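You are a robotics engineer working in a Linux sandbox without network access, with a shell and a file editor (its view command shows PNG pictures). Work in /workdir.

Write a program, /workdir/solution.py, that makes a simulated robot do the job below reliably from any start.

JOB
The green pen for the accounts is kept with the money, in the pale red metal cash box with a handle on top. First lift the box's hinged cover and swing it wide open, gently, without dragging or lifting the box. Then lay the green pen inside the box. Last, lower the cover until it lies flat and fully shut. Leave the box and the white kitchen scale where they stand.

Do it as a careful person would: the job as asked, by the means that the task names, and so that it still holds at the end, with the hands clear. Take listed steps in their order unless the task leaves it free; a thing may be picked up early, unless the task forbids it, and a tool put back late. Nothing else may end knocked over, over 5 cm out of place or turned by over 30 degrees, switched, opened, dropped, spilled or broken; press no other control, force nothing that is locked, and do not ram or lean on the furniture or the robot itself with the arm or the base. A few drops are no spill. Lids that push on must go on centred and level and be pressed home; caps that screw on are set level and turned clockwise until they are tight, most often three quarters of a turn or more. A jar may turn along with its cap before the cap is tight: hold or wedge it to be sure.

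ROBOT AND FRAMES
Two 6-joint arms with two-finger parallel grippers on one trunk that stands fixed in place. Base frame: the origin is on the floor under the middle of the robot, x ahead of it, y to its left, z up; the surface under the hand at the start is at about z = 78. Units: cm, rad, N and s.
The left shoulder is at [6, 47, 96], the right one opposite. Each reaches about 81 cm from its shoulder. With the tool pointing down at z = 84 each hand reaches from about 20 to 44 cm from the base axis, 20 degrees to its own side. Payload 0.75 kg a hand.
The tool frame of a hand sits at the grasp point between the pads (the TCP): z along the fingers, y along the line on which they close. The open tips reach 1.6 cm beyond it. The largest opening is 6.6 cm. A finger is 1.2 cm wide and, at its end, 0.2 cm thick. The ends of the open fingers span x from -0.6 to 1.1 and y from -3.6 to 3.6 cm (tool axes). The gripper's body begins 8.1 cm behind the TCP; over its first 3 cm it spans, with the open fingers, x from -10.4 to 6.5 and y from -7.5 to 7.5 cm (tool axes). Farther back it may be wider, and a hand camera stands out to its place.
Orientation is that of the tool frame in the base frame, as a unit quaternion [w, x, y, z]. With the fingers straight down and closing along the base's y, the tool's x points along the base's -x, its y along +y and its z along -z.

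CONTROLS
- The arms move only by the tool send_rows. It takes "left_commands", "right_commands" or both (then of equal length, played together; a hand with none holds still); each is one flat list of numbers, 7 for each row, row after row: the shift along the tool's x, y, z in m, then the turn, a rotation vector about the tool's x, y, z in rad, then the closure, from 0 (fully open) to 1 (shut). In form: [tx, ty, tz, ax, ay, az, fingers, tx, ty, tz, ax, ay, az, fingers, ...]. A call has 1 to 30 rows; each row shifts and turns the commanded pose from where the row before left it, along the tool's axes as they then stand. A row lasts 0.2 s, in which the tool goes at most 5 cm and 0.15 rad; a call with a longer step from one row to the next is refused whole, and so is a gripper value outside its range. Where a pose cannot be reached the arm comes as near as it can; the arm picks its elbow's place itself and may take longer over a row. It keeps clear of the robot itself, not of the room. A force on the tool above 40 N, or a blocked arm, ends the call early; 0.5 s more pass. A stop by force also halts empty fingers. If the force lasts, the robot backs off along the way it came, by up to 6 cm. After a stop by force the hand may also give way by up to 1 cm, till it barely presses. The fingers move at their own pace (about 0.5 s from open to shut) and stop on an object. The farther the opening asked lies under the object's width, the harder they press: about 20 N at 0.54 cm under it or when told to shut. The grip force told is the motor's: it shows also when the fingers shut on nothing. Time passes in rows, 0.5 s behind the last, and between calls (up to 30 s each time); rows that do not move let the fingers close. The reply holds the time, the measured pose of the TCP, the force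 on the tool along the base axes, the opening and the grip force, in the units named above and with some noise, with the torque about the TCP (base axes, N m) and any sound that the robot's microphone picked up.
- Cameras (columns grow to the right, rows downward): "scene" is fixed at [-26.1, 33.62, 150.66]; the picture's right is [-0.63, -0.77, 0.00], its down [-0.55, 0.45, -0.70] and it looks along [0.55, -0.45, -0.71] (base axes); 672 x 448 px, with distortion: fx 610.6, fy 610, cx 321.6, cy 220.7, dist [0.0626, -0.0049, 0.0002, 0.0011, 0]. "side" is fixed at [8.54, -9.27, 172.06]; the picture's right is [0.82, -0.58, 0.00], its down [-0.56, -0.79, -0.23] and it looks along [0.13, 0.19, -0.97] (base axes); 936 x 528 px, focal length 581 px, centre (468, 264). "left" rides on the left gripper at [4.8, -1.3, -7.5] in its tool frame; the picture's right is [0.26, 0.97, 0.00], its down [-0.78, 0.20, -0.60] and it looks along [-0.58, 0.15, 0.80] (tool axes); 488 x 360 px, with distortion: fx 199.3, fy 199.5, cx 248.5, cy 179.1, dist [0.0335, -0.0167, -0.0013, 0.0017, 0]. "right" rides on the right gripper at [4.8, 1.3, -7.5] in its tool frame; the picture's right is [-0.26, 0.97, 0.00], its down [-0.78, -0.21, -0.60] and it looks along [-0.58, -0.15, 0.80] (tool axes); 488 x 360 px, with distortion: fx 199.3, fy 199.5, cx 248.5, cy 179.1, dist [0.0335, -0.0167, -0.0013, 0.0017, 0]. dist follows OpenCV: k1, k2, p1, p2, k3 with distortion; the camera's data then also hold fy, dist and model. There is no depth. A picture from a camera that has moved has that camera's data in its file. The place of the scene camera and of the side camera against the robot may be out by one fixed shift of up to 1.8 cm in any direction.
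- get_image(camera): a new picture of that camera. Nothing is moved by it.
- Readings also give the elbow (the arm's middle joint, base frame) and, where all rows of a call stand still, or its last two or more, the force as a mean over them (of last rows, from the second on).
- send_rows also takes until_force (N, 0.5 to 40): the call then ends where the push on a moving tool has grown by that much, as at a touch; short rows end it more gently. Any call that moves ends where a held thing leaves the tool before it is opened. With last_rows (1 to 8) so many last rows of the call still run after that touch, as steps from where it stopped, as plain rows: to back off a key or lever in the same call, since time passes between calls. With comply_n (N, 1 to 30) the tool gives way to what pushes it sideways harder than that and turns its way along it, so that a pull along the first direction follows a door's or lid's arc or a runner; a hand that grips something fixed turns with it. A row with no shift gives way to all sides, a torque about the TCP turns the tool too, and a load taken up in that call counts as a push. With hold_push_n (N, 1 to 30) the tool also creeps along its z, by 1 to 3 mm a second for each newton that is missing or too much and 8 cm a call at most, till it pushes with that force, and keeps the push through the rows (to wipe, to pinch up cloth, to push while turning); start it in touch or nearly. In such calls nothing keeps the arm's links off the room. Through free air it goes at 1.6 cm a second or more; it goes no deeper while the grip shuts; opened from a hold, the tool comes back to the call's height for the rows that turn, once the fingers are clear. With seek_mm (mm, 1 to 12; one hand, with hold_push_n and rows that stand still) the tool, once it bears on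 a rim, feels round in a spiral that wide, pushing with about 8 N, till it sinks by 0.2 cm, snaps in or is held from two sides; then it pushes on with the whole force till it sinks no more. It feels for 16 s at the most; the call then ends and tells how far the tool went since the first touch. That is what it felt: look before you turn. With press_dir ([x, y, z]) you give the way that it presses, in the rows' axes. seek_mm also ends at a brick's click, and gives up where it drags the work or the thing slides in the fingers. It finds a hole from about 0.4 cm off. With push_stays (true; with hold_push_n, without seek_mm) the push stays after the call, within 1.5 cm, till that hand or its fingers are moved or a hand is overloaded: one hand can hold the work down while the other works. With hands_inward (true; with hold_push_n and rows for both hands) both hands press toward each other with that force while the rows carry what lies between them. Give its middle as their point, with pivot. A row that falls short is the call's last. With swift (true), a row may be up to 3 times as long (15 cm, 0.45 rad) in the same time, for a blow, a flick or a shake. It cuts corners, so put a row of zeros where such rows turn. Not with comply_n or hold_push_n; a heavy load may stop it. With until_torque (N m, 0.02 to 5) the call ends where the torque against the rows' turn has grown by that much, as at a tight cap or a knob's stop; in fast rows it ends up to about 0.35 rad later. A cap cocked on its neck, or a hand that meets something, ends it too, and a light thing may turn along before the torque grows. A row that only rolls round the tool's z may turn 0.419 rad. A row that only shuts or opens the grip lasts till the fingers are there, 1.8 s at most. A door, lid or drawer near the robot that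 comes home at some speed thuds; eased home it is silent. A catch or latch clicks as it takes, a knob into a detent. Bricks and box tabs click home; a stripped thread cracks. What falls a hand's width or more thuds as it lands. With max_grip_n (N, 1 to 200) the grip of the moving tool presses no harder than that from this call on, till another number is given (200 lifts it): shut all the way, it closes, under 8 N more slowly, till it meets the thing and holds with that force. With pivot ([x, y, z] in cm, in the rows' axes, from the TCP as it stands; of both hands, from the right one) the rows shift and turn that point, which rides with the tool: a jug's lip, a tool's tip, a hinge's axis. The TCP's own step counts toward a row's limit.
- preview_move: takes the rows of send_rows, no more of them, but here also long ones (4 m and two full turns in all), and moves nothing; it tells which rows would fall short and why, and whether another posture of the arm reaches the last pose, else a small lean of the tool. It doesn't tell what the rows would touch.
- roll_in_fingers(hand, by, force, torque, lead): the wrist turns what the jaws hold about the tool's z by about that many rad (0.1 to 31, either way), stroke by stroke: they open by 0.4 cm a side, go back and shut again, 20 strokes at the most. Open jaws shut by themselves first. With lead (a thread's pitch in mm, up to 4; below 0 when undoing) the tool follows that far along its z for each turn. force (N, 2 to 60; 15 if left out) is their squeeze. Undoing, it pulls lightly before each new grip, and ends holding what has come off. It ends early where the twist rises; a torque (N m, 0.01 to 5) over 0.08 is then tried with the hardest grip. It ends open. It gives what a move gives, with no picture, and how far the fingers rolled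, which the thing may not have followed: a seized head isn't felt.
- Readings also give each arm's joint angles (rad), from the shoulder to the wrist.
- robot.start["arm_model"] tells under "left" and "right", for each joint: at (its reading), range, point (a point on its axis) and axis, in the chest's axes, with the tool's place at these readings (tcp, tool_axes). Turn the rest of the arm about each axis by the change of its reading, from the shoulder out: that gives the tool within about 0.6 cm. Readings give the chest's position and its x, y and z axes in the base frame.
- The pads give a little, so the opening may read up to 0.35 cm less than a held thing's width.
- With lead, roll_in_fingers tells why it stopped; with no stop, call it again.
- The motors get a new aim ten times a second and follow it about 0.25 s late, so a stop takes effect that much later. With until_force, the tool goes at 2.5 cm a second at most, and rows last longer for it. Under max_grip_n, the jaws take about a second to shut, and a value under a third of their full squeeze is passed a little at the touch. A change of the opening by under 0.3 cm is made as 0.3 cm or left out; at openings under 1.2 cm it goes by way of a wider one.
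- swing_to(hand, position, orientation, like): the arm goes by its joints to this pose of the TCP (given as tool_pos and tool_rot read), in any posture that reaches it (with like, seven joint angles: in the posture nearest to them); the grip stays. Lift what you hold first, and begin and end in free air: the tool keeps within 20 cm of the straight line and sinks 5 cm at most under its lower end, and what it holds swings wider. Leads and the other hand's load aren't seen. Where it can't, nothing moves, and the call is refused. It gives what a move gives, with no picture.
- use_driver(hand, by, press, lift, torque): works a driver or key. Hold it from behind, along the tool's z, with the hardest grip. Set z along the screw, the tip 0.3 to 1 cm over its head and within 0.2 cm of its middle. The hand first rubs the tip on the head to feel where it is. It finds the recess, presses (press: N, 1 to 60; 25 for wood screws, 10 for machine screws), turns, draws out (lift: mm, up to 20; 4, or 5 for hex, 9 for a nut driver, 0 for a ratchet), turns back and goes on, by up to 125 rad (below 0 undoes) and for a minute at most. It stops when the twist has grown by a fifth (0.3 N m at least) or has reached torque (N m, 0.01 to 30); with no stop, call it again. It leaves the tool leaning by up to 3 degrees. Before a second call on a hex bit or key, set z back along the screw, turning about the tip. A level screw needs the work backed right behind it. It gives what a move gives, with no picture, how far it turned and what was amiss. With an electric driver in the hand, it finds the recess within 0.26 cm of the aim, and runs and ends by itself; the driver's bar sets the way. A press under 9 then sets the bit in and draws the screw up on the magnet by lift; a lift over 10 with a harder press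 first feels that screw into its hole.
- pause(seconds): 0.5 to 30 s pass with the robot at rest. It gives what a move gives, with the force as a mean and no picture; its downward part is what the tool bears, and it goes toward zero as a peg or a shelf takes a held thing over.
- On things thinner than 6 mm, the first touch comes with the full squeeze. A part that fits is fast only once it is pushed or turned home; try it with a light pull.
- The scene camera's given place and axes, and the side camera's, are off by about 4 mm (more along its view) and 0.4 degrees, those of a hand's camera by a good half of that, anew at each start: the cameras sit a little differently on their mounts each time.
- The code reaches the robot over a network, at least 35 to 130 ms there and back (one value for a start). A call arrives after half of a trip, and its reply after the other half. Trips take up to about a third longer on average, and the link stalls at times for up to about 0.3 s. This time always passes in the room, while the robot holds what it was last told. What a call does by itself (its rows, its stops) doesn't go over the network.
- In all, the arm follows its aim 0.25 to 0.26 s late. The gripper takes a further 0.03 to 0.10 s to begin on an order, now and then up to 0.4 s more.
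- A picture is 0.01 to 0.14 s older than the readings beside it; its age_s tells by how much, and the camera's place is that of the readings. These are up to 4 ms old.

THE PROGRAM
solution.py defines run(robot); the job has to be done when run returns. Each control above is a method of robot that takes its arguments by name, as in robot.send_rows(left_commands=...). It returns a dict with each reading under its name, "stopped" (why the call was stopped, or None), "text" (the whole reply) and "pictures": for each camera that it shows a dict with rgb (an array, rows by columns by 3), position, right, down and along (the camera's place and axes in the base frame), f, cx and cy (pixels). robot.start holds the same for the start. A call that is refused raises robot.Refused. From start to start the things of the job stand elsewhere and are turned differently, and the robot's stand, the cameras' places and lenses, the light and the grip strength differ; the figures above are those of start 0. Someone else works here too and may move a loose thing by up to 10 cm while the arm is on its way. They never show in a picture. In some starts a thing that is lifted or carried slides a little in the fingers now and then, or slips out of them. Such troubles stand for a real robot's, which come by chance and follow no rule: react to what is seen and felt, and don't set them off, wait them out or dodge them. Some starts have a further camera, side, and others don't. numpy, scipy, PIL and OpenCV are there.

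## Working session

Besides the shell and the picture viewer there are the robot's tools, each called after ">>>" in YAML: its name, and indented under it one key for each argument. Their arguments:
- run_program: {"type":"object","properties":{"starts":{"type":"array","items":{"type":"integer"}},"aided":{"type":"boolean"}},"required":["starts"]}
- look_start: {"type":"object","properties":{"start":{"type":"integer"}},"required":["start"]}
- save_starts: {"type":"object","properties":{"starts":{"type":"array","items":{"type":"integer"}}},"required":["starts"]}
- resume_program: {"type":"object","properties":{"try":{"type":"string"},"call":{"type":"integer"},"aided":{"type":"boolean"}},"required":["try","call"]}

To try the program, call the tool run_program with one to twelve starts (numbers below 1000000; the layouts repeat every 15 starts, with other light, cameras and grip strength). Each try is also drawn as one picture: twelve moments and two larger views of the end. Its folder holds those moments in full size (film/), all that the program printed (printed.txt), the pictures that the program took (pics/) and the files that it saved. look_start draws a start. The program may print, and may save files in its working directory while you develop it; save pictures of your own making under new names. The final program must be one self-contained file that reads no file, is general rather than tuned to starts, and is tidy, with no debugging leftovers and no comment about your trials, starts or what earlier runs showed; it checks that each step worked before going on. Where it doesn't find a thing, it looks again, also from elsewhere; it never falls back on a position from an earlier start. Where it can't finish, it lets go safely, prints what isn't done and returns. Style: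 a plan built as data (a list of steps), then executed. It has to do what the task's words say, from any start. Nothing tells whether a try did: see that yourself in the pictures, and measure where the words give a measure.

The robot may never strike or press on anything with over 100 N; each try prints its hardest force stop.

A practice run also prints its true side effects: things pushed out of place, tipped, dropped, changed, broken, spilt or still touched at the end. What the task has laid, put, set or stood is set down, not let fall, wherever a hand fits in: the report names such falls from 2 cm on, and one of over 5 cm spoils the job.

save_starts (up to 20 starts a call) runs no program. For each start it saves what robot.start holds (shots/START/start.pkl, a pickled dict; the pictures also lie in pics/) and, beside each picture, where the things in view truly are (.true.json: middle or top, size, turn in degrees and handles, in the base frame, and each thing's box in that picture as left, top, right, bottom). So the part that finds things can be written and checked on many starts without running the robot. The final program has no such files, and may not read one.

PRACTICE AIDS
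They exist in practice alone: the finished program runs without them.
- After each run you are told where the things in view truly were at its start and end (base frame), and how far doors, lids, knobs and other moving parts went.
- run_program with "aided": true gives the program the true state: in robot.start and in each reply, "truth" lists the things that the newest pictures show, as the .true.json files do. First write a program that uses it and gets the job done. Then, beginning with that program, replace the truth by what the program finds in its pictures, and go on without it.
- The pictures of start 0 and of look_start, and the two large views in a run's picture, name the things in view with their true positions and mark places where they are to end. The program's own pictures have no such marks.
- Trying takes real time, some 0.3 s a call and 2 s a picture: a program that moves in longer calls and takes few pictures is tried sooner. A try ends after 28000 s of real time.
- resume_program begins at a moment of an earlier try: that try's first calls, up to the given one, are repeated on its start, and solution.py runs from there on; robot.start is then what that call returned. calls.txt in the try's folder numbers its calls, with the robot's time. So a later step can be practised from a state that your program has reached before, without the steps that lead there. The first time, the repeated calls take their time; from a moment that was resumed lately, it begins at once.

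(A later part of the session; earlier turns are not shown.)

>>> run_program:
  starts: [210,211,212,213,214,215,216,217,218,219]

```text
start 210: the program ran to its end; ended at 231 s after 187 calls; force stops 0; side effects: none; picture: runs/033_start210/film.png
truly, at the start (base frame, cm): cash box lid middle [29.0, 11.0, 84.7], turned to -0.0 degrees (shut 0.0, open 100.0); pen middle [21.1, -6.0, 78.5], turned -90.0 degrees; turmeric drawer middle [48.2, 18.5, 102.4], slid to 0.0 (shut 0.0, open 11.3); curry powder drawer middle [48.2, 18.5, 111.9], slid to 0.0 (shut 0.0, open 11.3); coriander drawer middle [48.2, -6.1, 102.4], slid to 0.0 (shut 0.0, open 11.3); cardamom drawer middle [48.2, -6.1, 111.9], slid to 0.0 (shut 0.0, open 11.3); cumin drawer middle [48.2, 6.2, 102.4], slid to 0.0 (shut 0.0, open 11.3); coriander packet middle [50.0, -6.1, 100.9]; cloves drawer middle [48.2, 6.2, 111.9], slid to 0.0 (shut 0.0, open 11.3); salt drawer middle [48.2, 18.5, 121.4], slid to 0.0 (shut 0.0, open 11.3); dried anchovies drawer middle [48.2, -6.1, 121.4], slid to 0.0 (shut 0.0, open 11.3); pepper drawer middle [48.2, -18.4, 102.4], slid to 0.0 (shut 0.0, open 11.3); fenugreek drawer middle [48.2, -18.4, 111.9], slid to 0.0 (shut 0.0, open 11.3); dried anchovies packet middle [50.0, -6.1, 119.9], turned -90.0 degrees; sugar drawer middle [48.2, 6.2, 121.4], slid to 0.0 (shut 0.0, open 11.3); sugar packet middle [50.0, 6.1, 119.9], turned -90.0 degrees
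truly, at the end (base frame, cm): cash box lid middle [28.9, 11.5, 84.7], turned to -0.0 degrees (shut 0.0, open 100.0); pen middle [27.9, 10.8, 79.0], turned -89.0 degrees; cash box middle [29.0, 11.5, 81.0], turned -89.0 degrees; kitchen scale tare button middle [30.5, -17.5, 79.9], slid to -0.0 (shut 0.0, open 0.2); coconut jam can middle [42.0, 35.2, 84.0], turned -81.0 degrees; turmeric drawer middle [48.2, 18.5, 102.4], slid to 0.0 (shut 0.0, open 11.3); curry powder drawer middle [48.2, 18.5, 111.9], slid to 0.0 (shut 0.0, open 11.3); sweet corn can middle [42.1, 43.1, 84.0], turned -95.0 degrees; salt drawer middle [48.2, 18.5, 121.4], slid to 0.0 (shut 0.0, open 11.3); pepper drawer middle [48.2, -18.4, 102.4], slid to 0.0 (shut 0.0, open 11.3); cumin drawer middle [48.2, 6.2, 102.4], slid to 0.0 (shut 0.0, open 11.3); cloves drawer middle [48.2, 6.2, 111.9], slid to 0.0 (shut 0.0, open 11.3); fenugreek drawer middle [48.2, -18.4, 111.9], slid to 0.0 (shut 0.0, open 11.3); lychees can middle [42.0, 51.5, 84.0], turned -81.0 degrees; lychees can middle [33.1, 59.6, 84.0], turned -98.0 degrees; coconut jam can middle [50.9, 35.3, 84.0], turned -91.0 degrees
truly, parts that move: cash box lid turns from 0 (shut) to 100 (open) degrees: -0 at the start, -0 to 92.6 on the way, -0 at the end; turmeric drawer slides from 0 (shut) to 113 (open) mm: 0 at the start, 0 to 0 on the way, 0 at the end; curry powder drawer slides from 0 (shut) to 113 (open) mm: 0 at the start, 0 to 0 on the way, 0 at the end; coriander drawer slides from 0 (shut) to 113 (open) mm: 0 at the start, 0 to 0 on the way, 0 at the end; cardamom drawer slides from 0 (shut) to 113 (open) mm: 0 at the start, 0 to 0 on the way, 0 at the end; cumin drawer slides from 0 (shut) to 113 (open) mm: 0 at the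 start, 0 to 0 on the way, 0 at the end; cloves drawer slides from 0 (shut) to 113 (open) mm: 0 at the start, 0 to 0 on the way, 0 at the end; salt drawer slides from 0 (shut) to 113 (open) mm: 0 at the start, 0 to 0 on the way, 0 at the end
Done: the green pen is in the box and the cover is shut.

start 211: the program ran to its end; ended at 226 s after 182 calls; force stops 0; side effects: none; picture: runs/033_start211/film.png
truly, at the start (base frame, cm): cash box lid middle [39.9, -1.9, 84.7], turned to -0.0 degrees (shut 0.0, open 100.0); pen middle [29.9, -10.6, 78.5], turned -88.0 degrees; turmeric drawer middle [53.2, 13.5, 102.4], slid to 0.0 (shut 0.0, open 11.3); curry powder drawer middle [53.2, 13.5, 111.9], slid to 0.0 (shut 0.0, open 11.3); cardamom drawer middle [53.2, -11.1, 111.9], slid to 0.0 (shut 0.0, open 11.3); cumin drawer middle [53.2, 1.2, 102.4], slid to 0.0 (shut 0.0, open 11.3); cloves drawer middle [53.2, 1.2, 111.9], slid to 0.0 (shut 0.0, open 11.3); coriander drawer middle [53.2, -11.1, 102.4], slid to 0.0 (shut 0.0, open 11.3); fenugreek drawer middle [53.2, -23.4, 111.9], slid to 0.0 (shut 0.0, open 11.3); dried anchovies drawer middle [53.2, -11.1, 121.4], slid to 0.0 (shut 0.0, open 11.3); salt drawer middle [53.2, 13.5, 121.4], slid to 0.0 (shut 0.0, open 11.3); pepper drawer middle [53.2, -23.4, 102.4], slid to 0.0 (shut 0.0, open 11.3); peanuts drawer middle [53.2, -23.4, 121.4], slid to 0.0 (shut 0.0, open 11.3); sugar drawer middle [53.2, 1.2, 121.4], slid to 0.0 (shut 0.0, open 11.3); cash box middle [40.0, -1.9, 81.0], turned -90.0 degrees; sesame drawer middle [53.2, -11.1, 130.9], slid to 0.0 (shut 0.0, open 11.3)
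truly, at the end (base frame, cm): cash box lid middle [39.4, -1.4, 84.7], turned to -0.0 degrees (shut 0.0, open 100.0); pen middle [38.6, -2.9, 79.0], turned -89.0 degrees; kitchen scale tare button middle [41.4, -30.4, 79.9], slid to -0.0 (shut 0.0, open 0.2); coconut jam can middle [47.0, 30.2, 84.0], turned -81.0 degrees; sweet corn can middle [47.1, 38.1, 84.0], turned -95.0 degrees; turmeric drawer middle [53.2, 13.5, 102.4], slid to 0.0 (shut 0.0, open 11.3); lychees can middle [38.1, 54.6, 84.0], turned -98.0 degrees; curry powder drawer middle [53.2, 13.5, 111.9], slid to 0.0 (shut 0.0, open 11.3); lychees can middle [47.0, 46.5, 84.0], turned -81.0 degrees; pepper drawer middle [53.2, -23.4, 102.4], slid to 0.0 (shut 0.0, open 11.3); fenugreek drawer middle [53.2, -23.4, 111.9], slid to 0.0 (shut 0.0, open 11.3); salt drawer middle [53.2, 13.5, 121.4], slid to 0.0 (shut 0.0, open 11.3)
truly, parts that move: cash box lid turns from 0 (shut) to 100 (open) degrees: -0 at the start, -0 to 92.4 on the way, -0 at the end; turmeric drawer slides from 0 (shut) to 113 (open) mm: 0 at the start, 0 to 0 on the way, 0 at the end; curry powder drawer slides from 0 (shut) to 113 (open) mm: 0 at the start, 0 to 0 on the way, 0 at the end; cardamom drawer slides from 0 (shut) to 113 (open) mm: 0 at the start, 0 to 0 on the way, 0 at the end; cumin drawer slides from 0 (shut) to 113 (open) mm: 0 at the start, 0 to 0 on the way, 0 at the end; cloves drawer slides from 0 (shut) to 113 (open) mm: 0 at the start, 0 to 0 on the way, 0 at the end; coriander drawer slides from 0 (shut) to 113 (open) mm: 0 at the start, 0 to 0 on the way, 0 at the end; fenugreek drawer slides from 0 (shut) to 113 (open) mm: 0 at the start, 0 to 0 on the way, 0 at the end
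Done: the green pen is in the box and the cover is shut.

start 212: the program ran to its end; ended at 234 s after 179 calls; force stops 0; side effects: none; picture: runs/033_start212/film.png
truly, at the start (base frame, cm): cash box lid middle [35.6, 6.0, 84.7], turned to -0.0 degrees (shut 0.0, open 100.0); pen middle [27.5, -19.4, 78.5], turned -75.0 degrees; coriander drawer middle [53.2, -11.1, 102.4], slid to 0.0 (shut 0.0, open 11.3); cardamom drawer middle [53.2, -11.1, 111.9], slid to 0.0 (shut 0.0, open 11.3); pepper drawer middle [53.2, -23.4, 102.4], slid to 0.0 (shut 0.0, open 11.3); fenugreek drawer middle [53.2, -23.4, 111.9], slid to 0.0 (shut 0.0, open 11.3); dried anchovies drawer middle [53.2, -11.1, 121.4], slid to 0.0 (shut 0.0, open 11.3); turmeric drawer middle [53.2, 13.5, 102.4], slid to 0.0 (shut 0.0, open 11.3); curry powder drawer middle [53.2, 13.5, 111.9], slid to 0.0 (shut 0.0, open 11.3); peanuts drawer middle [53.2, -23.4, 121.4], slid to 0.0 (shut 0.0, open 11.3); cumin drawer middle [53.2, 1.2, 102.4], slid to 0.0 (shut 0.0, open 11.3); kitchen scale tare button middle [37.1, -22.5, 79.9], slid to -0.0 (shut 0.0, open 0.2); cloves drawer middle [53.2, 1.2, 111.9], slid to 0.0 (shut 0.0, open 11.3); cash box middle [35.7, 6.0, 81.0], turned -90.0 degrees; salt drawer middle [53.2, 13.5, 121.4], slid to 0.0 (shut 0.0, open 11.3); kitchen scale middle [45.7, -17.0, 78.9], turned -90.0 degrees
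truly, at the end (base frame, cm): cash box lid middle [35.4, 6.4, 84.7], turned to -0.0 degrees (shut 0.0, open 100.0); pen middle [34.5, 5.9, 79.0], turned -89.0 degrees; kitchen scale tare button middle [37.1, -22.5, 79.9], slid to -0.0 (shut 0.0, open 0.2); coconut jam can middle [47.0, 30.2, 84.0], turned -81.0 degrees; cash box middle [35.6, 6.4, 81.0], turned -90.0 degrees; sweet corn can middle [47.1, 38.1, 84.0], turned -95.0 degrees; lychees can middle [38.1, 54.6, 84.0], turned -98.0 degrees; turmeric drawer middle [53.2, 13.5, 102.4], slid to 0.0 (shut 0.0, open 11.3); curry powder drawer middle [53.2, 13.5, 111.9], slid to 0.0 (shut 0.0, open 11.3); pepper drawer middle [53.2, -23.4, 102.4], slid to 0.0 (shut 0.0, open 11.3); lychees can middle [47.0, 46.5, 84.0], turned -81.0 degrees; fenugreek drawer middle [53.2, -23.4, 111.9], slid to 0.0 (shut 0.0, open 11.3); salt drawer middle [53.2, 13.5, 121.4], slid to 0.0 (shut 0.0, open 11.3)
truly, parts that move: cash box lid turns from 0 (shut) to 100 (open) degrees: -0 at the start, -0 to 93.1 on the way, -0 at the end; coriander drawer slides from 0 (shut) to 113 (open) mm: 0 at the start, 0 to 0 on the way, 0 at the end; cardamom drawer slides from 0 (shut) to 113 (open) mm: 0 at the start, 0 to 0 on the way, 0 at the end; pepper drawer slides from 0 (shut) to 113 (open) mm: 0 at the start, 0 to 0 on the way, 0 at the end; fenugreek drawer slides from 0 (shut) to 113 (open) mm: 0 at the start, 0 to 0 on the way, 0 at the end; dried anchovies drawer slides from 0 (shut) to 113 (open) mm: 0 at the start, 0 to 0 on the way, 0 at the end; turmeric drawer slides from 0 (shut) to 113 (open) mm: 0 at the start, 0 to 0 on the way, 0 at the end; curry powder drawer slides from 0 (shut) to 113 (open) mm: 0 at the start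, 0 to 0 on the way, 0 at the end
Done: the green pen is in the box and the cover is shut.

start 213: the program ran to its end; ended at 245 s after 194 calls; force stops 0; side effects: none; picture: runs/033_start213/film.png
truly, at the start (base frame, cm): cash box lid middle [49.9, -0.1, 84.7], turned to -0.0 degrees (shut 0.0, open 100.0); pen middle [37.8, -23.5, 78.5], turned -124.0 degrees; coriander drawer middle [63.2, -11.1, 102.4], slid to 0.0 (shut 0.0, open 11.3); cardamom drawer middle [63.2, -11.1, 111.9], slid to 0.0 (shut 0.0, open 11.3); pepper drawer middle [63.2, -23.4, 102.4], slid to 0.0 (shut 0.0, open 11.3); fenugreek drawer middle [63.2, -23.4, 111.9], slid to 0.0 (shut 0.0, open 11.3); coriander packet middle [65.0, -11.1, 100.9]; fenugreek packet middle [65.0, -23.4, 110.4], turned -90.0 degrees; pepper packet middle [65.0, -23.4, 100.9]; dried anchovies drawer middle [63.2, -11.1, 121.4], slid to 0.0 (shut 0.0, open 11.3); cumin drawer middle [63.2, 1.2, 102.4], slid to 0.0 (shut 0.0, open 11.3); cloves drawer middle [63.2, 1.2, 111.9], slid to 0.0 (shut 0.0, open 11.3); cash box middle [50.0, -0.1, 81.0], turned -90.0 degrees; peanuts drawer middle [63.2, -23.4, 121.4], slid to 0.0 (shut 0.0, open 11.3); kitchen scale tare button middle [51.4, -28.6, 79.9], slid to -0.0 (shut 0.0, open 0.2); curry powder drawer middle [63.2, 13.5, 111.9], slid to 0.0 (shut 0.0, open 11.3)
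truly, at the end (base frame, cm): cash box lid middle [49.6, 0.1, 84.7], turned to -0.0 degrees (shut 0.0, open 100.0); pen middle [48.4, -0.7, 79.0], turned -88.0 degrees; kitchen scale tare button middle [51.4, -28.6, 79.9], slid to -0.0 (shut 0.0, open 0.2)
truly, parts that move: cash box lid turns from 0 (shut) to 100 (open) degrees: -0 at the start, -0 to 91.9 on the way, -0 at the end; coriander drawer slides from 0 (shut) to 113 (open) mm: 0 at the start, 0 to 0 on the way, 0 at the end; cardamom drawer slides from 0 (shut) to 113 (open) mm: 0 at the start, 0 to 0 on the way, 0 at the end; pepper drawer slides from 0 (shut) to 113 (open) mm: 0 at the start, 0 to 0 on the way, 0 at the end; fenugreek drawer slides from 0 (shut) to 113 (open) mm: 0 at the start, 0 to 0 on the way, 0 at the end; dried anchovies drawer slides from 0 (shut) to 113 (open) mm: 0 at the start, 0 to 0 on the way, 0 at the end; cumin drawer slides from 0 (shut) to 113 (open) mm: 0 at the start, 0 to 0 on the way, 0 at the end; cloves drawer slides from 0 (shut) to 113 (open) mm: 0 at the start, 0 to 0 on the way, 0 at the end
Done: the green pen is in the box and the cover is shut.

start 214: the program ran to its end; ended at 227 s after 182 calls; force stops 0; side effects: none; picture: runs/033_start214/film.png
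truly, at the start (base frame, cm): cash box lid middle [35.8, 6.0, 84.7], turned to -0.0 degrees (shut 0.0, open 100.0); pen middle [28.3, -15.1, 78.5], turned 47.0 degrees; coriander drawer middle [53.2, -11.2, 102.4], slid to 0.0 (shut 0.0, open 11.3); cardamom drawer middle [53.2, -11.2, 111.9], slid to 0.0 (shut 0.0, open 11.3); curry powder drawer middle [53.2, 13.4, 111.9], slid to 0.0 (shut 0.0, open 11.3); turmeric drawer middle [53.2, 13.4, 102.4], slid to 0.0 (shut 0.0, open 11.3); cumin drawer middle [53.2, 1.1, 102.4], slid to 0.0 (shut 0.0, open 11.3); pepper drawer middle [53.2, -23.5, 102.4], slid to 0.0 (shut 0.0, open 11.3); salt drawer middle [53.2, 13.4, 121.4], slid to 0.0 (shut 0.0, open 11.3); cloves drawer middle [53.2, 1.1, 111.9], slid to 0.0 (shut 0.0, open 11.3); fenugreek drawer middle [53.2, -23.5, 111.9], slid to 0.0 (shut 0.0, open 11.3); dried anchovies drawer middle [53.2, -11.2, 121.4], slid to 0.0 (shut 0.0, open 11.3); kitchen scale tare button middle [37.3, -22.5, 79.9], slid to -0.0 (shut 0.0, open 0.2); sugar drawer middle [53.2, 1.1, 121.4], slid to 0.0 (shut 0.0, open 11.3); cash box middle [35.9, 6.0, 81.0], turned -90.0 degrees; peanuts drawer middle [53.2, -23.5, 121.4], slid to 0.0 (shut 0.0, open 11.3)
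truly, at the end (base frame, cm): cash box lid middle [35.3, 6.3, 84.7], turned to -0.0 degrees (shut 0.0, open 100.0); pen middle [35.3, 5.1, 79.0], turned 90.0 degrees; kitchen scale tare button middle [37.3, -22.5, 79.9], slid to -0.0 (shut 0.0, open 0.2); coconut jam can middle [47.0, 30.2, 84.0], turned -81.0 degrees; cash box middle [35.4, 6.3, 81.0], turned -90.0 degrees; sweet corn can middle [47.1, 38.1, 84.0], turned -95.0 degrees; lychees can middle [38.1, 54.6, 84.0], turned -98.0 degrees; turmeric drawer middle [53.2, 13.4, 102.4], slid to 0.0 (shut 0.0, open 11.3); curry powder drawer middle [53.2, 13.4, 111.9], slid to 0.0 (shut 0.0, open 11.3); pepper drawer middle [53.2, -23.5, 102.4], slid to 0.0 (shut 0.0, open 11.3); lychees can middle [47.0, 46.5, 84.0], turned -81.0 degrees; fenugreek drawer middle [53.2, -23.5, 111.9], slid to 0.0 (shut 0.0, open 11.3); pepper packet middle [55.0, -23.5, 100.9]
truly, parts that move: cash box lid turns from 0 (shut) to 100 (open) degrees: -0 at the start, -0 to 93.3 on the way, -0 at the end; coriander drawer slides from 0 (shut) to 113 (open) mm: 0 at the start, 0 to 0 on the way, 0 at the end; cardamom drawer slides from 0 (shut) to 113 (open) mm: 0 at the start, 0 to 0 on the way, 0 at the end; curry powder drawer slides from 0 (shut) to 113 (open) mm: 0 at the start, 0 to 0 on the way, 0 at the end; turmeric drawer slides from 0 (shut) to 113 (open) mm: 0 at the start, 0 to 0 on the way, 0 at the end; cumin drawer slides from 0 (shut) to 113 (open) mm: 0 at the start, 0 to 0 on the way, 0 at the end; pepper drawer slides from 0 (shut) to 113 (open) mm: 0 at the start, 0 to 0 on the way, 0 at the end; salt drawer slides from 0 (shut) to 113 (open) mm: 0 at the start, 0 to 0 on the way, 0 at the end
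Done: the green pen is in the box and the cover is shut.

start 215: the program ran to its end; ended at 231 s after 181 calls; force stops 0; side effects: none; picture: runs/033_start215/film.png
truly, at the start (base frame, cm): cash box lid middle [39.9, 8.8, 84.7], turned to -0.0 degrees (shut 0.0, open 100.0); pen middle [32.4, -12.4, 78.5], turned 66.0 degrees; coriander drawer middle [53.2, -11.1, 102.4], slid to 0.0 (shut 0.0, open 11.3); cardamom drawer middle [53.2, -11.1, 111.9], slid to 0.0 (shut 0.0, open 11.3); cumin drawer middle [53.2, 1.2, 102.4], slid to 0.0 (shut 0.0, open 11.3); cloves drawer middle [53.2, 1.2, 111.9], slid to 0.0 (shut 0.0, open 11.3); curry powder drawer middle [53.2, 13.5, 111.9], slid to 0.0 (shut 0.0, open 11.3); dried anchovies drawer middle [53.2, -11.1, 121.4], slid to 0.0 (shut 0.0, open 11.3); pepper drawer middle [53.2, -23.4, 102.4], slid to 0.0 (shut 0.0, open 11.3); fenugreek drawer middle [53.2, -23.4, 111.9], slid to 0.0 (shut 0.0, open 11.3); salt drawer middle [53.2, 13.5, 121.4], slid to 0.0 (shut 0.0, open 11.3); cumin packet middle [55.0, 1.2, 100.9]; sugar drawer middle [53.2, 1.2, 121.4], slid to 0.0 (shut 0.0, open 11.3); turmeric drawer middle [53.2, 13.5, 102.4], slid to 0.0 (shut 0.0, open 11.3); kitchen scale tare button middle [41.4, -19.7, 79.9], slid to -0.0 (shut 0.0, open 0.2); peanuts drawer middle [53.2, -23.4, 121.4], slid to 0.0 (shut 0.0, open 11.3)
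truly, at the end (base frame, cm): cash box lid middle [40.0, 9.3, 84.7], turned to -0.0 degrees (shut 0.0, open 100.0); pen middle [39.9, 8.3, 79.2], turned 92.0 degrees; cash box top [40.1, 9.3, 78.3], turned -89.0 degrees; coconut jam can middle [47.0, 30.2, 84.0], turned -81.0 degrees; cash box middle [40.1, 9.3, 81.0], turned -89.0 degrees; sweet corn can middle [47.1, 38.1, 84.0], turned -95.0 degrees; kitchen scale tare button middle [41.4, -19.7, 79.9], slid to -0.0 (shut 0.0, open 0.2); turmeric drawer middle [53.2, 13.5, 102.4], slid to 0.0 (shut 0.0, open 11.3); lychees can middle [38.1, 54.6, 84.0], turned -98.0 degrees; curry powder drawer middle [53.2, 13.5, 111.9], slid to 0.0 (shut 0.0, open 11.3); lychees can middle [47.0, 46.5, 84.0], turned -81.0 degrees; pepper drawer middle [53.2, -23.4, 102.4], slid to 0.0 (shut 0.0, open 11.3); fenugreek drawer middle [53.2, -23.4, 111.9], slid to 0.0 (shut 0.0, open 11.3)
truly, parts that move: cash box lid turns from 0 (shut) to 100 (open) degrees: -0 at the start, -0 to 92.3 on the way, -0 at the end; coriander drawer slides from 0 (shut) to 113 (open) mm: 0 at the start, 0 to 0 on the way, 0 at the end; cardamom drawer slides from 0 (shut) to 113 (open) mm: 0 at the start, 0 to 0 on the way, 0 at the end; cumin drawer slides from 0 (shut) to 113 (open) mm: 0 at the start, 0 to 0 on the way, 0 at the end; cloves drawer slides from 0 (shut) to 113 (open) mm: 0 at the start, 0 to 0 on the way, 0 at the end; curry powder drawer slides from 0 (shut) to 113 (open) mm: 0 at the start, 0 to 0 on the way, 0 at the end; dried anchovies drawer slides from 0 (shut) to 113 (open) mm: 0 at the start, 0 to 0 on the way, 0 at the end; pepper drawer slides from 0 (shut) to 113 (open) mm: 0 at the start, 0 to 0 on the way, 0 at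 the end
Done: the green pen is in the box and the cover is shut.

start 216: the program ran to its end; ended at 240 s after 176 calls; force stops 0; side effects: none; picture: runs/033_start216/film.png
truly, at the start (base frame, cm): cash box lid middle [29.6, 11.0, 84.7], turned to -0.0 degrees (shut 0.0, open 100.0); pen middle [24.1, -19.1, 78.5], turned 67.0 degrees; coriander drawer middle [48.2, -6.2, 102.4], slid to 0.0 (shut 0.0, open 11.3); cardamom drawer middle [48.2, -6.2, 111.9], slid to 0.0 (shut 0.0, open 11.3); curry powder drawer middle [48.2, 18.4, 111.9], slid to 0.0 (shut 0.0, open 11.3); pepper drawer middle [48.2, -18.5, 102.4], slid to 0.0 (shut 0.0, open 11.3); cumin drawer middle [48.2, 6.1, 102.4], slid to 0.0 (shut 0.0, open 11.3); fenugreek drawer middle [48.2, -18.5, 111.9], slid to 0.0 (shut 0.0, open 11.3); cloves drawer middle [48.2, 6.1, 111.9], slid to 0.0 (shut 0.0, open 11.3); dried anchovies drawer middle [48.2, -6.2, 121.4], slid to 0.0 (shut 0.0, open 11.3); turmeric drawer middle [48.2, 18.4, 102.4], slid to 0.0 (shut 0.0, open 11.3); curry powder packet middle [50.0, 18.4, 110.4], turned -90.0 degrees; salt drawer middle [48.2, 18.4, 121.4], slid to 0.0 (shut 0.0, open 11.3); fenugreek packet middle [50.0, -18.5, 110.4], turned -90.0 degrees; pepper packet middle [50.0, -18.5, 100.9]; dried anchovies packet middle [50.0, -6.2, 119.9], turned -90.0 degrees
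truly, at the end (base frame, cm): cash box lid middle [29.4, 11.3, 84.7], turned to -0.0 degrees (shut 0.0, open 100.0); pen middle [29.2, 10.1, 79.1], turned 90.0 degrees; cash box middle [29.5, 11.3, 81.0], turned -89.0 degrees; coconut jam can middle [42.0, 35.2, 84.0], turned -81.0 degrees; turmeric drawer middle [48.2, 18.4, 102.4], slid to 0.0 (shut 0.0, open 11.3); kitchen scale tare button middle [31.1, -17.5, 79.9], slid to -0.0 (shut 0.0, open 0.2); curry powder drawer middle [48.2, 18.4, 111.9], slid to 0.0 (shut 0.0, open 11.3); turmeric packet middle [50.0, 18.4, 100.9]; curry powder packet middle [50.0, 18.4, 110.4], turned -90.0 degrees; sweet corn can middle [42.1, 43.1, 84.0], turned -95.0 degrees; salt drawer middle [48.2, 18.4, 121.4], slid to 0.0 (shut 0.0, open 11.3); cumin drawer middle [48.2, 6.1, 102.4], slid to 0.0 (shut 0.0, open 11.3); salt packet middle [50.0, 18.4, 119.9], turned -90.0 degrees; pepper drawer middle [48.2, -18.5, 102.4], slid to 0.0 (shut 0.0, open 11.3); cloves drawer middle [48.2, 6.1, 111.9], slid to 0.0 (shut 0.0, open 11.3); cumin packet middle [50.0, 6.1, 100.9]
truly, parts that move: cash box lid turns from 0 (shut) to 100 (open) degrees: -0 at the start, -0 to 92 on the way, -0 at the end; coriander drawer slides from 0 (shut) to 113 (open) mm: 0 at the start, 0 to 0 on the way, 0 at the end; cardamom drawer slides from 0 (shut) to 113 (open) mm: 0 at the start, 0 to 0 on the way, 0 at the end; curry powder drawer slides from 0 (shut) to 113 (open) mm: 0 at the start, 0 to 0 on the way, 0 at the end; pepper drawer slides from 0 (shut) to 113 (open) mm: 0 at the start, 0 to 0 on the way, 0 at the end; cumin drawer slides from 0 (shut) to 113 (open) mm: 0 at the start, 0 to 0 on the way, 0 at the end; fenugreek drawer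 slides from 0 (shut) to 113 (open) mm: 0 at the start, 0 to 0 on the way, 0 at the end; cloves drawer slides from 0 (shut) to 113 (open) mm: 0 at the start, 0 to 0 on the way, 0 at the end
Done: the green pen is in the box and the cover is shut.

start 217: the program ran to its end; ended at 226 s after 175 calls; force stops 0; side effects: none; picture: runs/033_start217/film.png
truly, at the start (base frame, cm): cash box lid middle [39.9, -1.6, 84.7], turned to -0.0 degrees (shut 0.0, open 100.0); pen middle [27.9, -19.4, 78.5], turned 128.0 degrees; cardamom drawer middle [53.2, -11.1, 111.9], slid to 0.0 (shut 0.0, open 11.3); fenugreek drawer middle [53.2, -23.4, 111.9], slid to 0.0 (shut 0.0, open 11.3); cloves drawer middle [53.2, 1.2, 111.9], slid to 0.0 (shut 0.0, open 11.3); coriander drawer middle [53.2, -11.1, 102.4], slid to 0.0 (shut 0.0, open 11.3); pepper drawer middle [53.2, -23.4, 102.4], slid to 0.0 (shut 0.0, open 11.3); dried anchovies drawer middle [53.2, -11.1, 121.4], slid to 0.0 (shut 0.0, open 11.3); curry powder drawer middle [53.2, 13.5, 111.9], slid to 0.0 (shut 0.0, open 11.3); peanuts drawer middle [53.2, -23.4, 121.4], slid to 0.0 (shut 0.0, open 11.3); cumin drawer middle [53.2, 1.2, 102.4], slid to 0.0 (shut 0.0, open 11.3); turmeric drawer middle [53.2, 13.5, 102.4], slid to 0.0 (shut 0.0, open 11.3); coriander packet middle [55.0, -11.1, 100.9]; pepper packet middle [55.0, -23.4, 100.9]; sugar drawer middle [53.2, 1.2, 121.4], slid to 0.0 (shut 0.0, open 11.3); salt drawer middle [53.2, 13.5, 121.4], slid to 0.0 (shut 0.0, open 11.3)
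truly, at the end (base frame, cm): cash box lid middle [39.6, -1.6, 84.7], turned to -0.0 degrees (shut 0.0, open 100.0); pen middle [39.2, -2.5, 79.1], turned 91.0 degrees; kitchen scale tare button middle [41.4, -30.1, 79.9], slid to -0.0 (shut 0.0, open 0.2); coconut jam can middle [47.0, 30.2, 84.0], turned -81.0 degrees; sweet corn can middle [47.1, 38.1, 84.0], turned -95.0 degrees; lychees can middle [38.1, 54.6, 84.0], turned -98.0 degrees; turmeric drawer middle [53.2, 13.5, 102.4], slid to 0.0 (shut 0.0, open 11.3); curry powder drawer middle [53.2, 13.5, 111.9], slid to 0.0 (shut 0.0, open 11.3); lychees can middle [47.0, 46.5, 84.0], turned -81.0 degrees; pepper drawer middle [53.2, -23.4, 102.4], slid to 0.0 (shut 0.0, open 11.3); salt drawer middle [53.2, 13.5, 121.4], slid to 0.0 (shut 0.0, open 11.3); fenugreek drawer middle [53.2, -23.4, 111.9], slid to 0.0 (shut 0.0, open 11.3); pepper packet middle [55.0, -23.4, 100.9]
truly, parts that move: cash box lid turns from 0 (shut) to 100 (open) degrees: -0 at the start, -0 to 92.8 on the way, -0 at the end; cardamom drawer slides from 0 (shut) to 113 (open) mm: 0 at the start, 0 to 0 on the way, 0 at the end; fenugreek drawer slides from 0 (shut) to 113 (open) mm: 0 at the start, 0 to 0 on the way, 0 at the end; cloves drawer slides from 0 (shut) to 113 (open) mm: 0 at the start, 0 to 0 on the way, 0 at the end; coriander drawer slides from 0 (shut) to 113 (open) mm: 0 at the start, 0 to 0 on the way, 0 at the end; pepper drawer slides from 0 (shut) to 113 (open) mm: 0 at the start, 0 to 0 on the way, 0 at the end; dried anchovies drawer slides from 0 (shut) to 113 (open) mm: 0 at the start, 0 to 0 on the way, 0 at the end; curry powder drawer slides from 0 (shut) to 113 (open) mm: 0 at the start, 0 to 0 on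 the way, 0 at the end
Done: the green pen is in the box and the cover is shut.

start 218: the program ran to its end; ended at 268 s after 209 calls; force stops 0; side effects: none; picture: runs/033_start218/film.png
truly, at the start (base frame, cm): cash box lid middle [44.9, -6.3, 84.7], turned to -0.0 degrees (shut 0.0, open 100.0); pen middle [29.5, -12.1, 78.5], turned -89.0 degrees; cardamom drawer middle [58.2, -26.1, 111.9], slid to 0.0 (shut 0.0, open 11.3); coriander drawer middle [58.2, -26.1, 102.4], slid to 0.0 (shut 0.0, open 11.3); cloves drawer middle [58.2, -13.8, 111.9], slid to 0.0 (shut 0.0, open 11.3); coriander packet middle [60.0, -26.1, 100.9]; dried anchovies drawer middle [58.2, -26.1, 121.4], slid to 0.0 (shut 0.0, open 11.3); cumin drawer middle [58.2, -13.8, 102.4], slid to 0.0 (shut 0.0, open 11.3); fenugreek drawer middle [58.2, -38.4, 111.9], slid to 0.0 (shut 0.0, open 11.3); pepper drawer middle [58.2, -38.4, 102.4], slid to 0.0 (shut 0.0, open 11.3); sugar drawer middle [58.2, -13.8, 121.4], slid to 0.0 (shut 0.0, open 11.3); turmeric drawer middle [58.2, -1.5, 102.4], slid to 0.0 (shut 0.0, open 11.3); curry powder drawer middle [58.2, -1.5, 111.9], slid to 0.0 (shut 0.0, open 11.3); kitchen scale tare button middle [46.4, -34.8, 79.9], slid to -0.0 (shut 0.0, open 0.2); cash box middle [45.0, -6.3, 81.0], turned -90.0 degrees; sesame drawer middle [58.2, -26.1, 130.9], slid to 0.0 (shut 0.0, open 11.3)
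truly, at the end (base frame, cm): cash box lid middle [43.8, -6.5, 84.7], turned to -0.0 degrees (shut 0.0, open 100.0); pen middle [42.9, -7.3, 79.0], turned -88.0 degrees; lychees can middle [43.1, 39.6, 84.0], turned -98.0 degrees; kitchen scale tare button middle [46.4, -34.8, 79.9], slid to -0.0 (shut 0.0, open 0.2); evaporated milk can middle [42.9, 47.5, 84.0], turned -95.0 degrees; lychees can middle [52.0, 31.5, 84.0], turned -81.0 degrees; sweet corn can middle [52.1, 23.1, 84.0], turned -95.0 degrees; coconut jam can middle [52.0, 15.2, 84.0], turned -81.0 degrees; lychees can middle [52.1, 39.5, 84.0], turned -80.0 degrees; nasi lemak packet middle [46.5, 56.4, 114.3]; pepper drawer middle [58.2, -38.4, 102.4], slid to 0.0 (shut 0.0, open 11.3); coconut jam can middle [42.9, 55.9, 84.0], turned -91.0 degrees
truly, parts that move: cash box lid turns from 0 (shut) to 100 (open) degrees: -0 at the start, -0 to 93.8 on the way, -0 at the end; cardamom drawer slides from 0 (shut) to 113 (open) mm: 0 at the start, 0 to 0 on the way, 0 at the end; coriander drawer slides from 0 (shut) to 113 (open) mm: 0 at the start, 0 to 0 on the way, 0 at the end; cloves drawer slides from 0 (shut) to 113 (open) mm: 0 at the start, 0 to 0 on the way, 0 at the end; dried anchovies drawer slides from 0 (shut) to 113 (open) mm: 0 at the start, 0 to 0 on the way, 0 at the end; cumin drawer slides from 0 (shut) to 113 (open) mm: 0 at the start, 0 to 0 on the way, 0 at the end; fenugreek drawer slides from 0 (shut) to 113 (open) mm: 0 at the start, 0 to 0 on the way, 0 at the end; pepper drawer slides from 0 (shut) to 113 (open) mm: 0 at the start, 0 to 0 on the way, 0 at the end
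Trouble in the step 'lay the green pen in the box': the pen has been moved
Done: the green pen is in the box and the cover is shut.

start 219: the program ran to its end; ended at 219 s after 173 calls; force stops 0; side effects: none; picture: runs/033_start219/film.png
truly, at the start (base frame, cm): cash box lid middle [34.9, 6.5, 84.7], turned to -0.0 degrees (shut 0.0, open 100.0); pen middle [24.8, -18.7, 78.5], turned 101.0 degrees; coriander drawer middle [48.2, -6.2, 102.4], slid to 0.0 (shut 0.0, open 11.3); cardamom drawer middle [48.2, -6.2, 111.9], slid to 0.0 (shut 0.0, open 11.3); pepper drawer middle [48.2, -18.5, 102.4], slid to 0.0 (shut 0.0, open 11.3); coriander packet middle [50.0, -6.2, 100.9]; turmeric drawer middle [48.2, 18.4, 102.4], slid to 0.0 (shut 0.0, open 11.3); curry powder drawer middle [48.2, 18.4, 111.9], slid to 0.0 (shut 0.0, open 11.3); fenugreek drawer middle [48.2, -18.5, 111.9], slid to 0.0 (shut 0.0, open 11.3); cumin drawer middle [48.2, 6.1, 102.4], slid to 0.0 (shut 0.0, open 11.3); cloves drawer middle [48.2, 6.1, 111.9], slid to 0.0 (shut 0.0, open 11.3); pepper packet middle [50.0, -18.5, 100.9]; cumin packet middle [50.0, 6.1, 100.9]; dried anchovies drawer middle [48.2, -6.2, 121.4], slid to 0.0 (shut 0.0, open 11.3); salt drawer middle [48.2, 18.4, 121.4], slid to 0.0 (shut 0.0, open 11.3); sugar drawer middle [48.2, 6.1, 121.4], slid to 0.0 (shut 0.0, open 11.3)
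truly, at the end (base frame, cm): cash box lid middle [34.9, 6.8, 84.7], turned to -0.0 degrees (shut 0.0, open 100.0); pen middle [35.6, 6.1, 79.0], turned 90.0 degrees; coconut jam can middle [42.0, 35.2, 84.0], turned -81.0 degrees; turmeric drawer middle [48.2, 18.4, 102.4], slid to 0.0 (shut 0.0, open 11.3); kitchen scale tare button middle [36.4, -22.0, 79.9], slid to -0.0 (shut 0.0, open 0.2); curry powder drawer middle [48.2, 18.4, 111.9], slid to 0.0 (shut 0.0, open 11.3); turmeric packet middle [50.0, 18.4, 100.9]; sweet corn can middle [42.1, 43.1, 84.0], turned -95.0 degrees; cash box middle [35.0, 6.8, 81.0], turned -90.0 degrees; salt drawer middle [48.2, 18.4, 121.4], slid to 0.0 (shut 0.0, open 11.3); cumin drawer middle [48.2, 6.1, 102.4], slid to 0.0 (shut 0.0, open 11.3); pepper drawer middle [48.2, -18.5, 102.4], slid to 0.0 (shut 0.0, open 11.3); cloves drawer middle [48.2, 6.1, 111.9], slid to 0.0 (shut 0.0, open 11.3); lychees can middle [42.0, 51.5, 84.0], turned -81.0 degrees; fenugreek drawer middle [48.2, -18.5, 111.9], slid to 0.0 (shut 0.0, open 11.3); cumin packet middle [50.0, 6.1, 100.9]
truly, parts that move: cash box lid turns from 0 (shut) to 100 (open) degrees: -0 at the start, -0 to 92.2 on the way, -0 at the end; coriander drawer slides from 0 (shut) to 113 (open) mm: 0 at the start, 0 to 0 on the way, 0 at the end; cardamom drawer slides from 0 (shut) to 113 (open) mm: 0 at the start, 0 to 0 on the way, 0 at the end; pepper drawer slides from 0 (shut) to 113 (open) mm: 0 at the start, 0 to 0 on the way, 0 at the end; turmeric drawer slides from 0 (shut) to 113 (open) mm: 0 at the start, 0 to 0 on the way, 0 at the end; curry powder drawer slides from 0 (shut) to 113 (open) mm: 0 at the start, 0 to 0 on the way, 0 at the end; fenugreek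 drawer slides from 0 (shut) to 113 (open) mm: 0 at the start, 0 to 0 on the way, 0 at the end; cumin drawer slides from 0 (shut) to 113 (open) mm: 0 at the start, 0 to 0 on the way, 0 at the end
Done: the green pen is in the box and the cover is shut.
```

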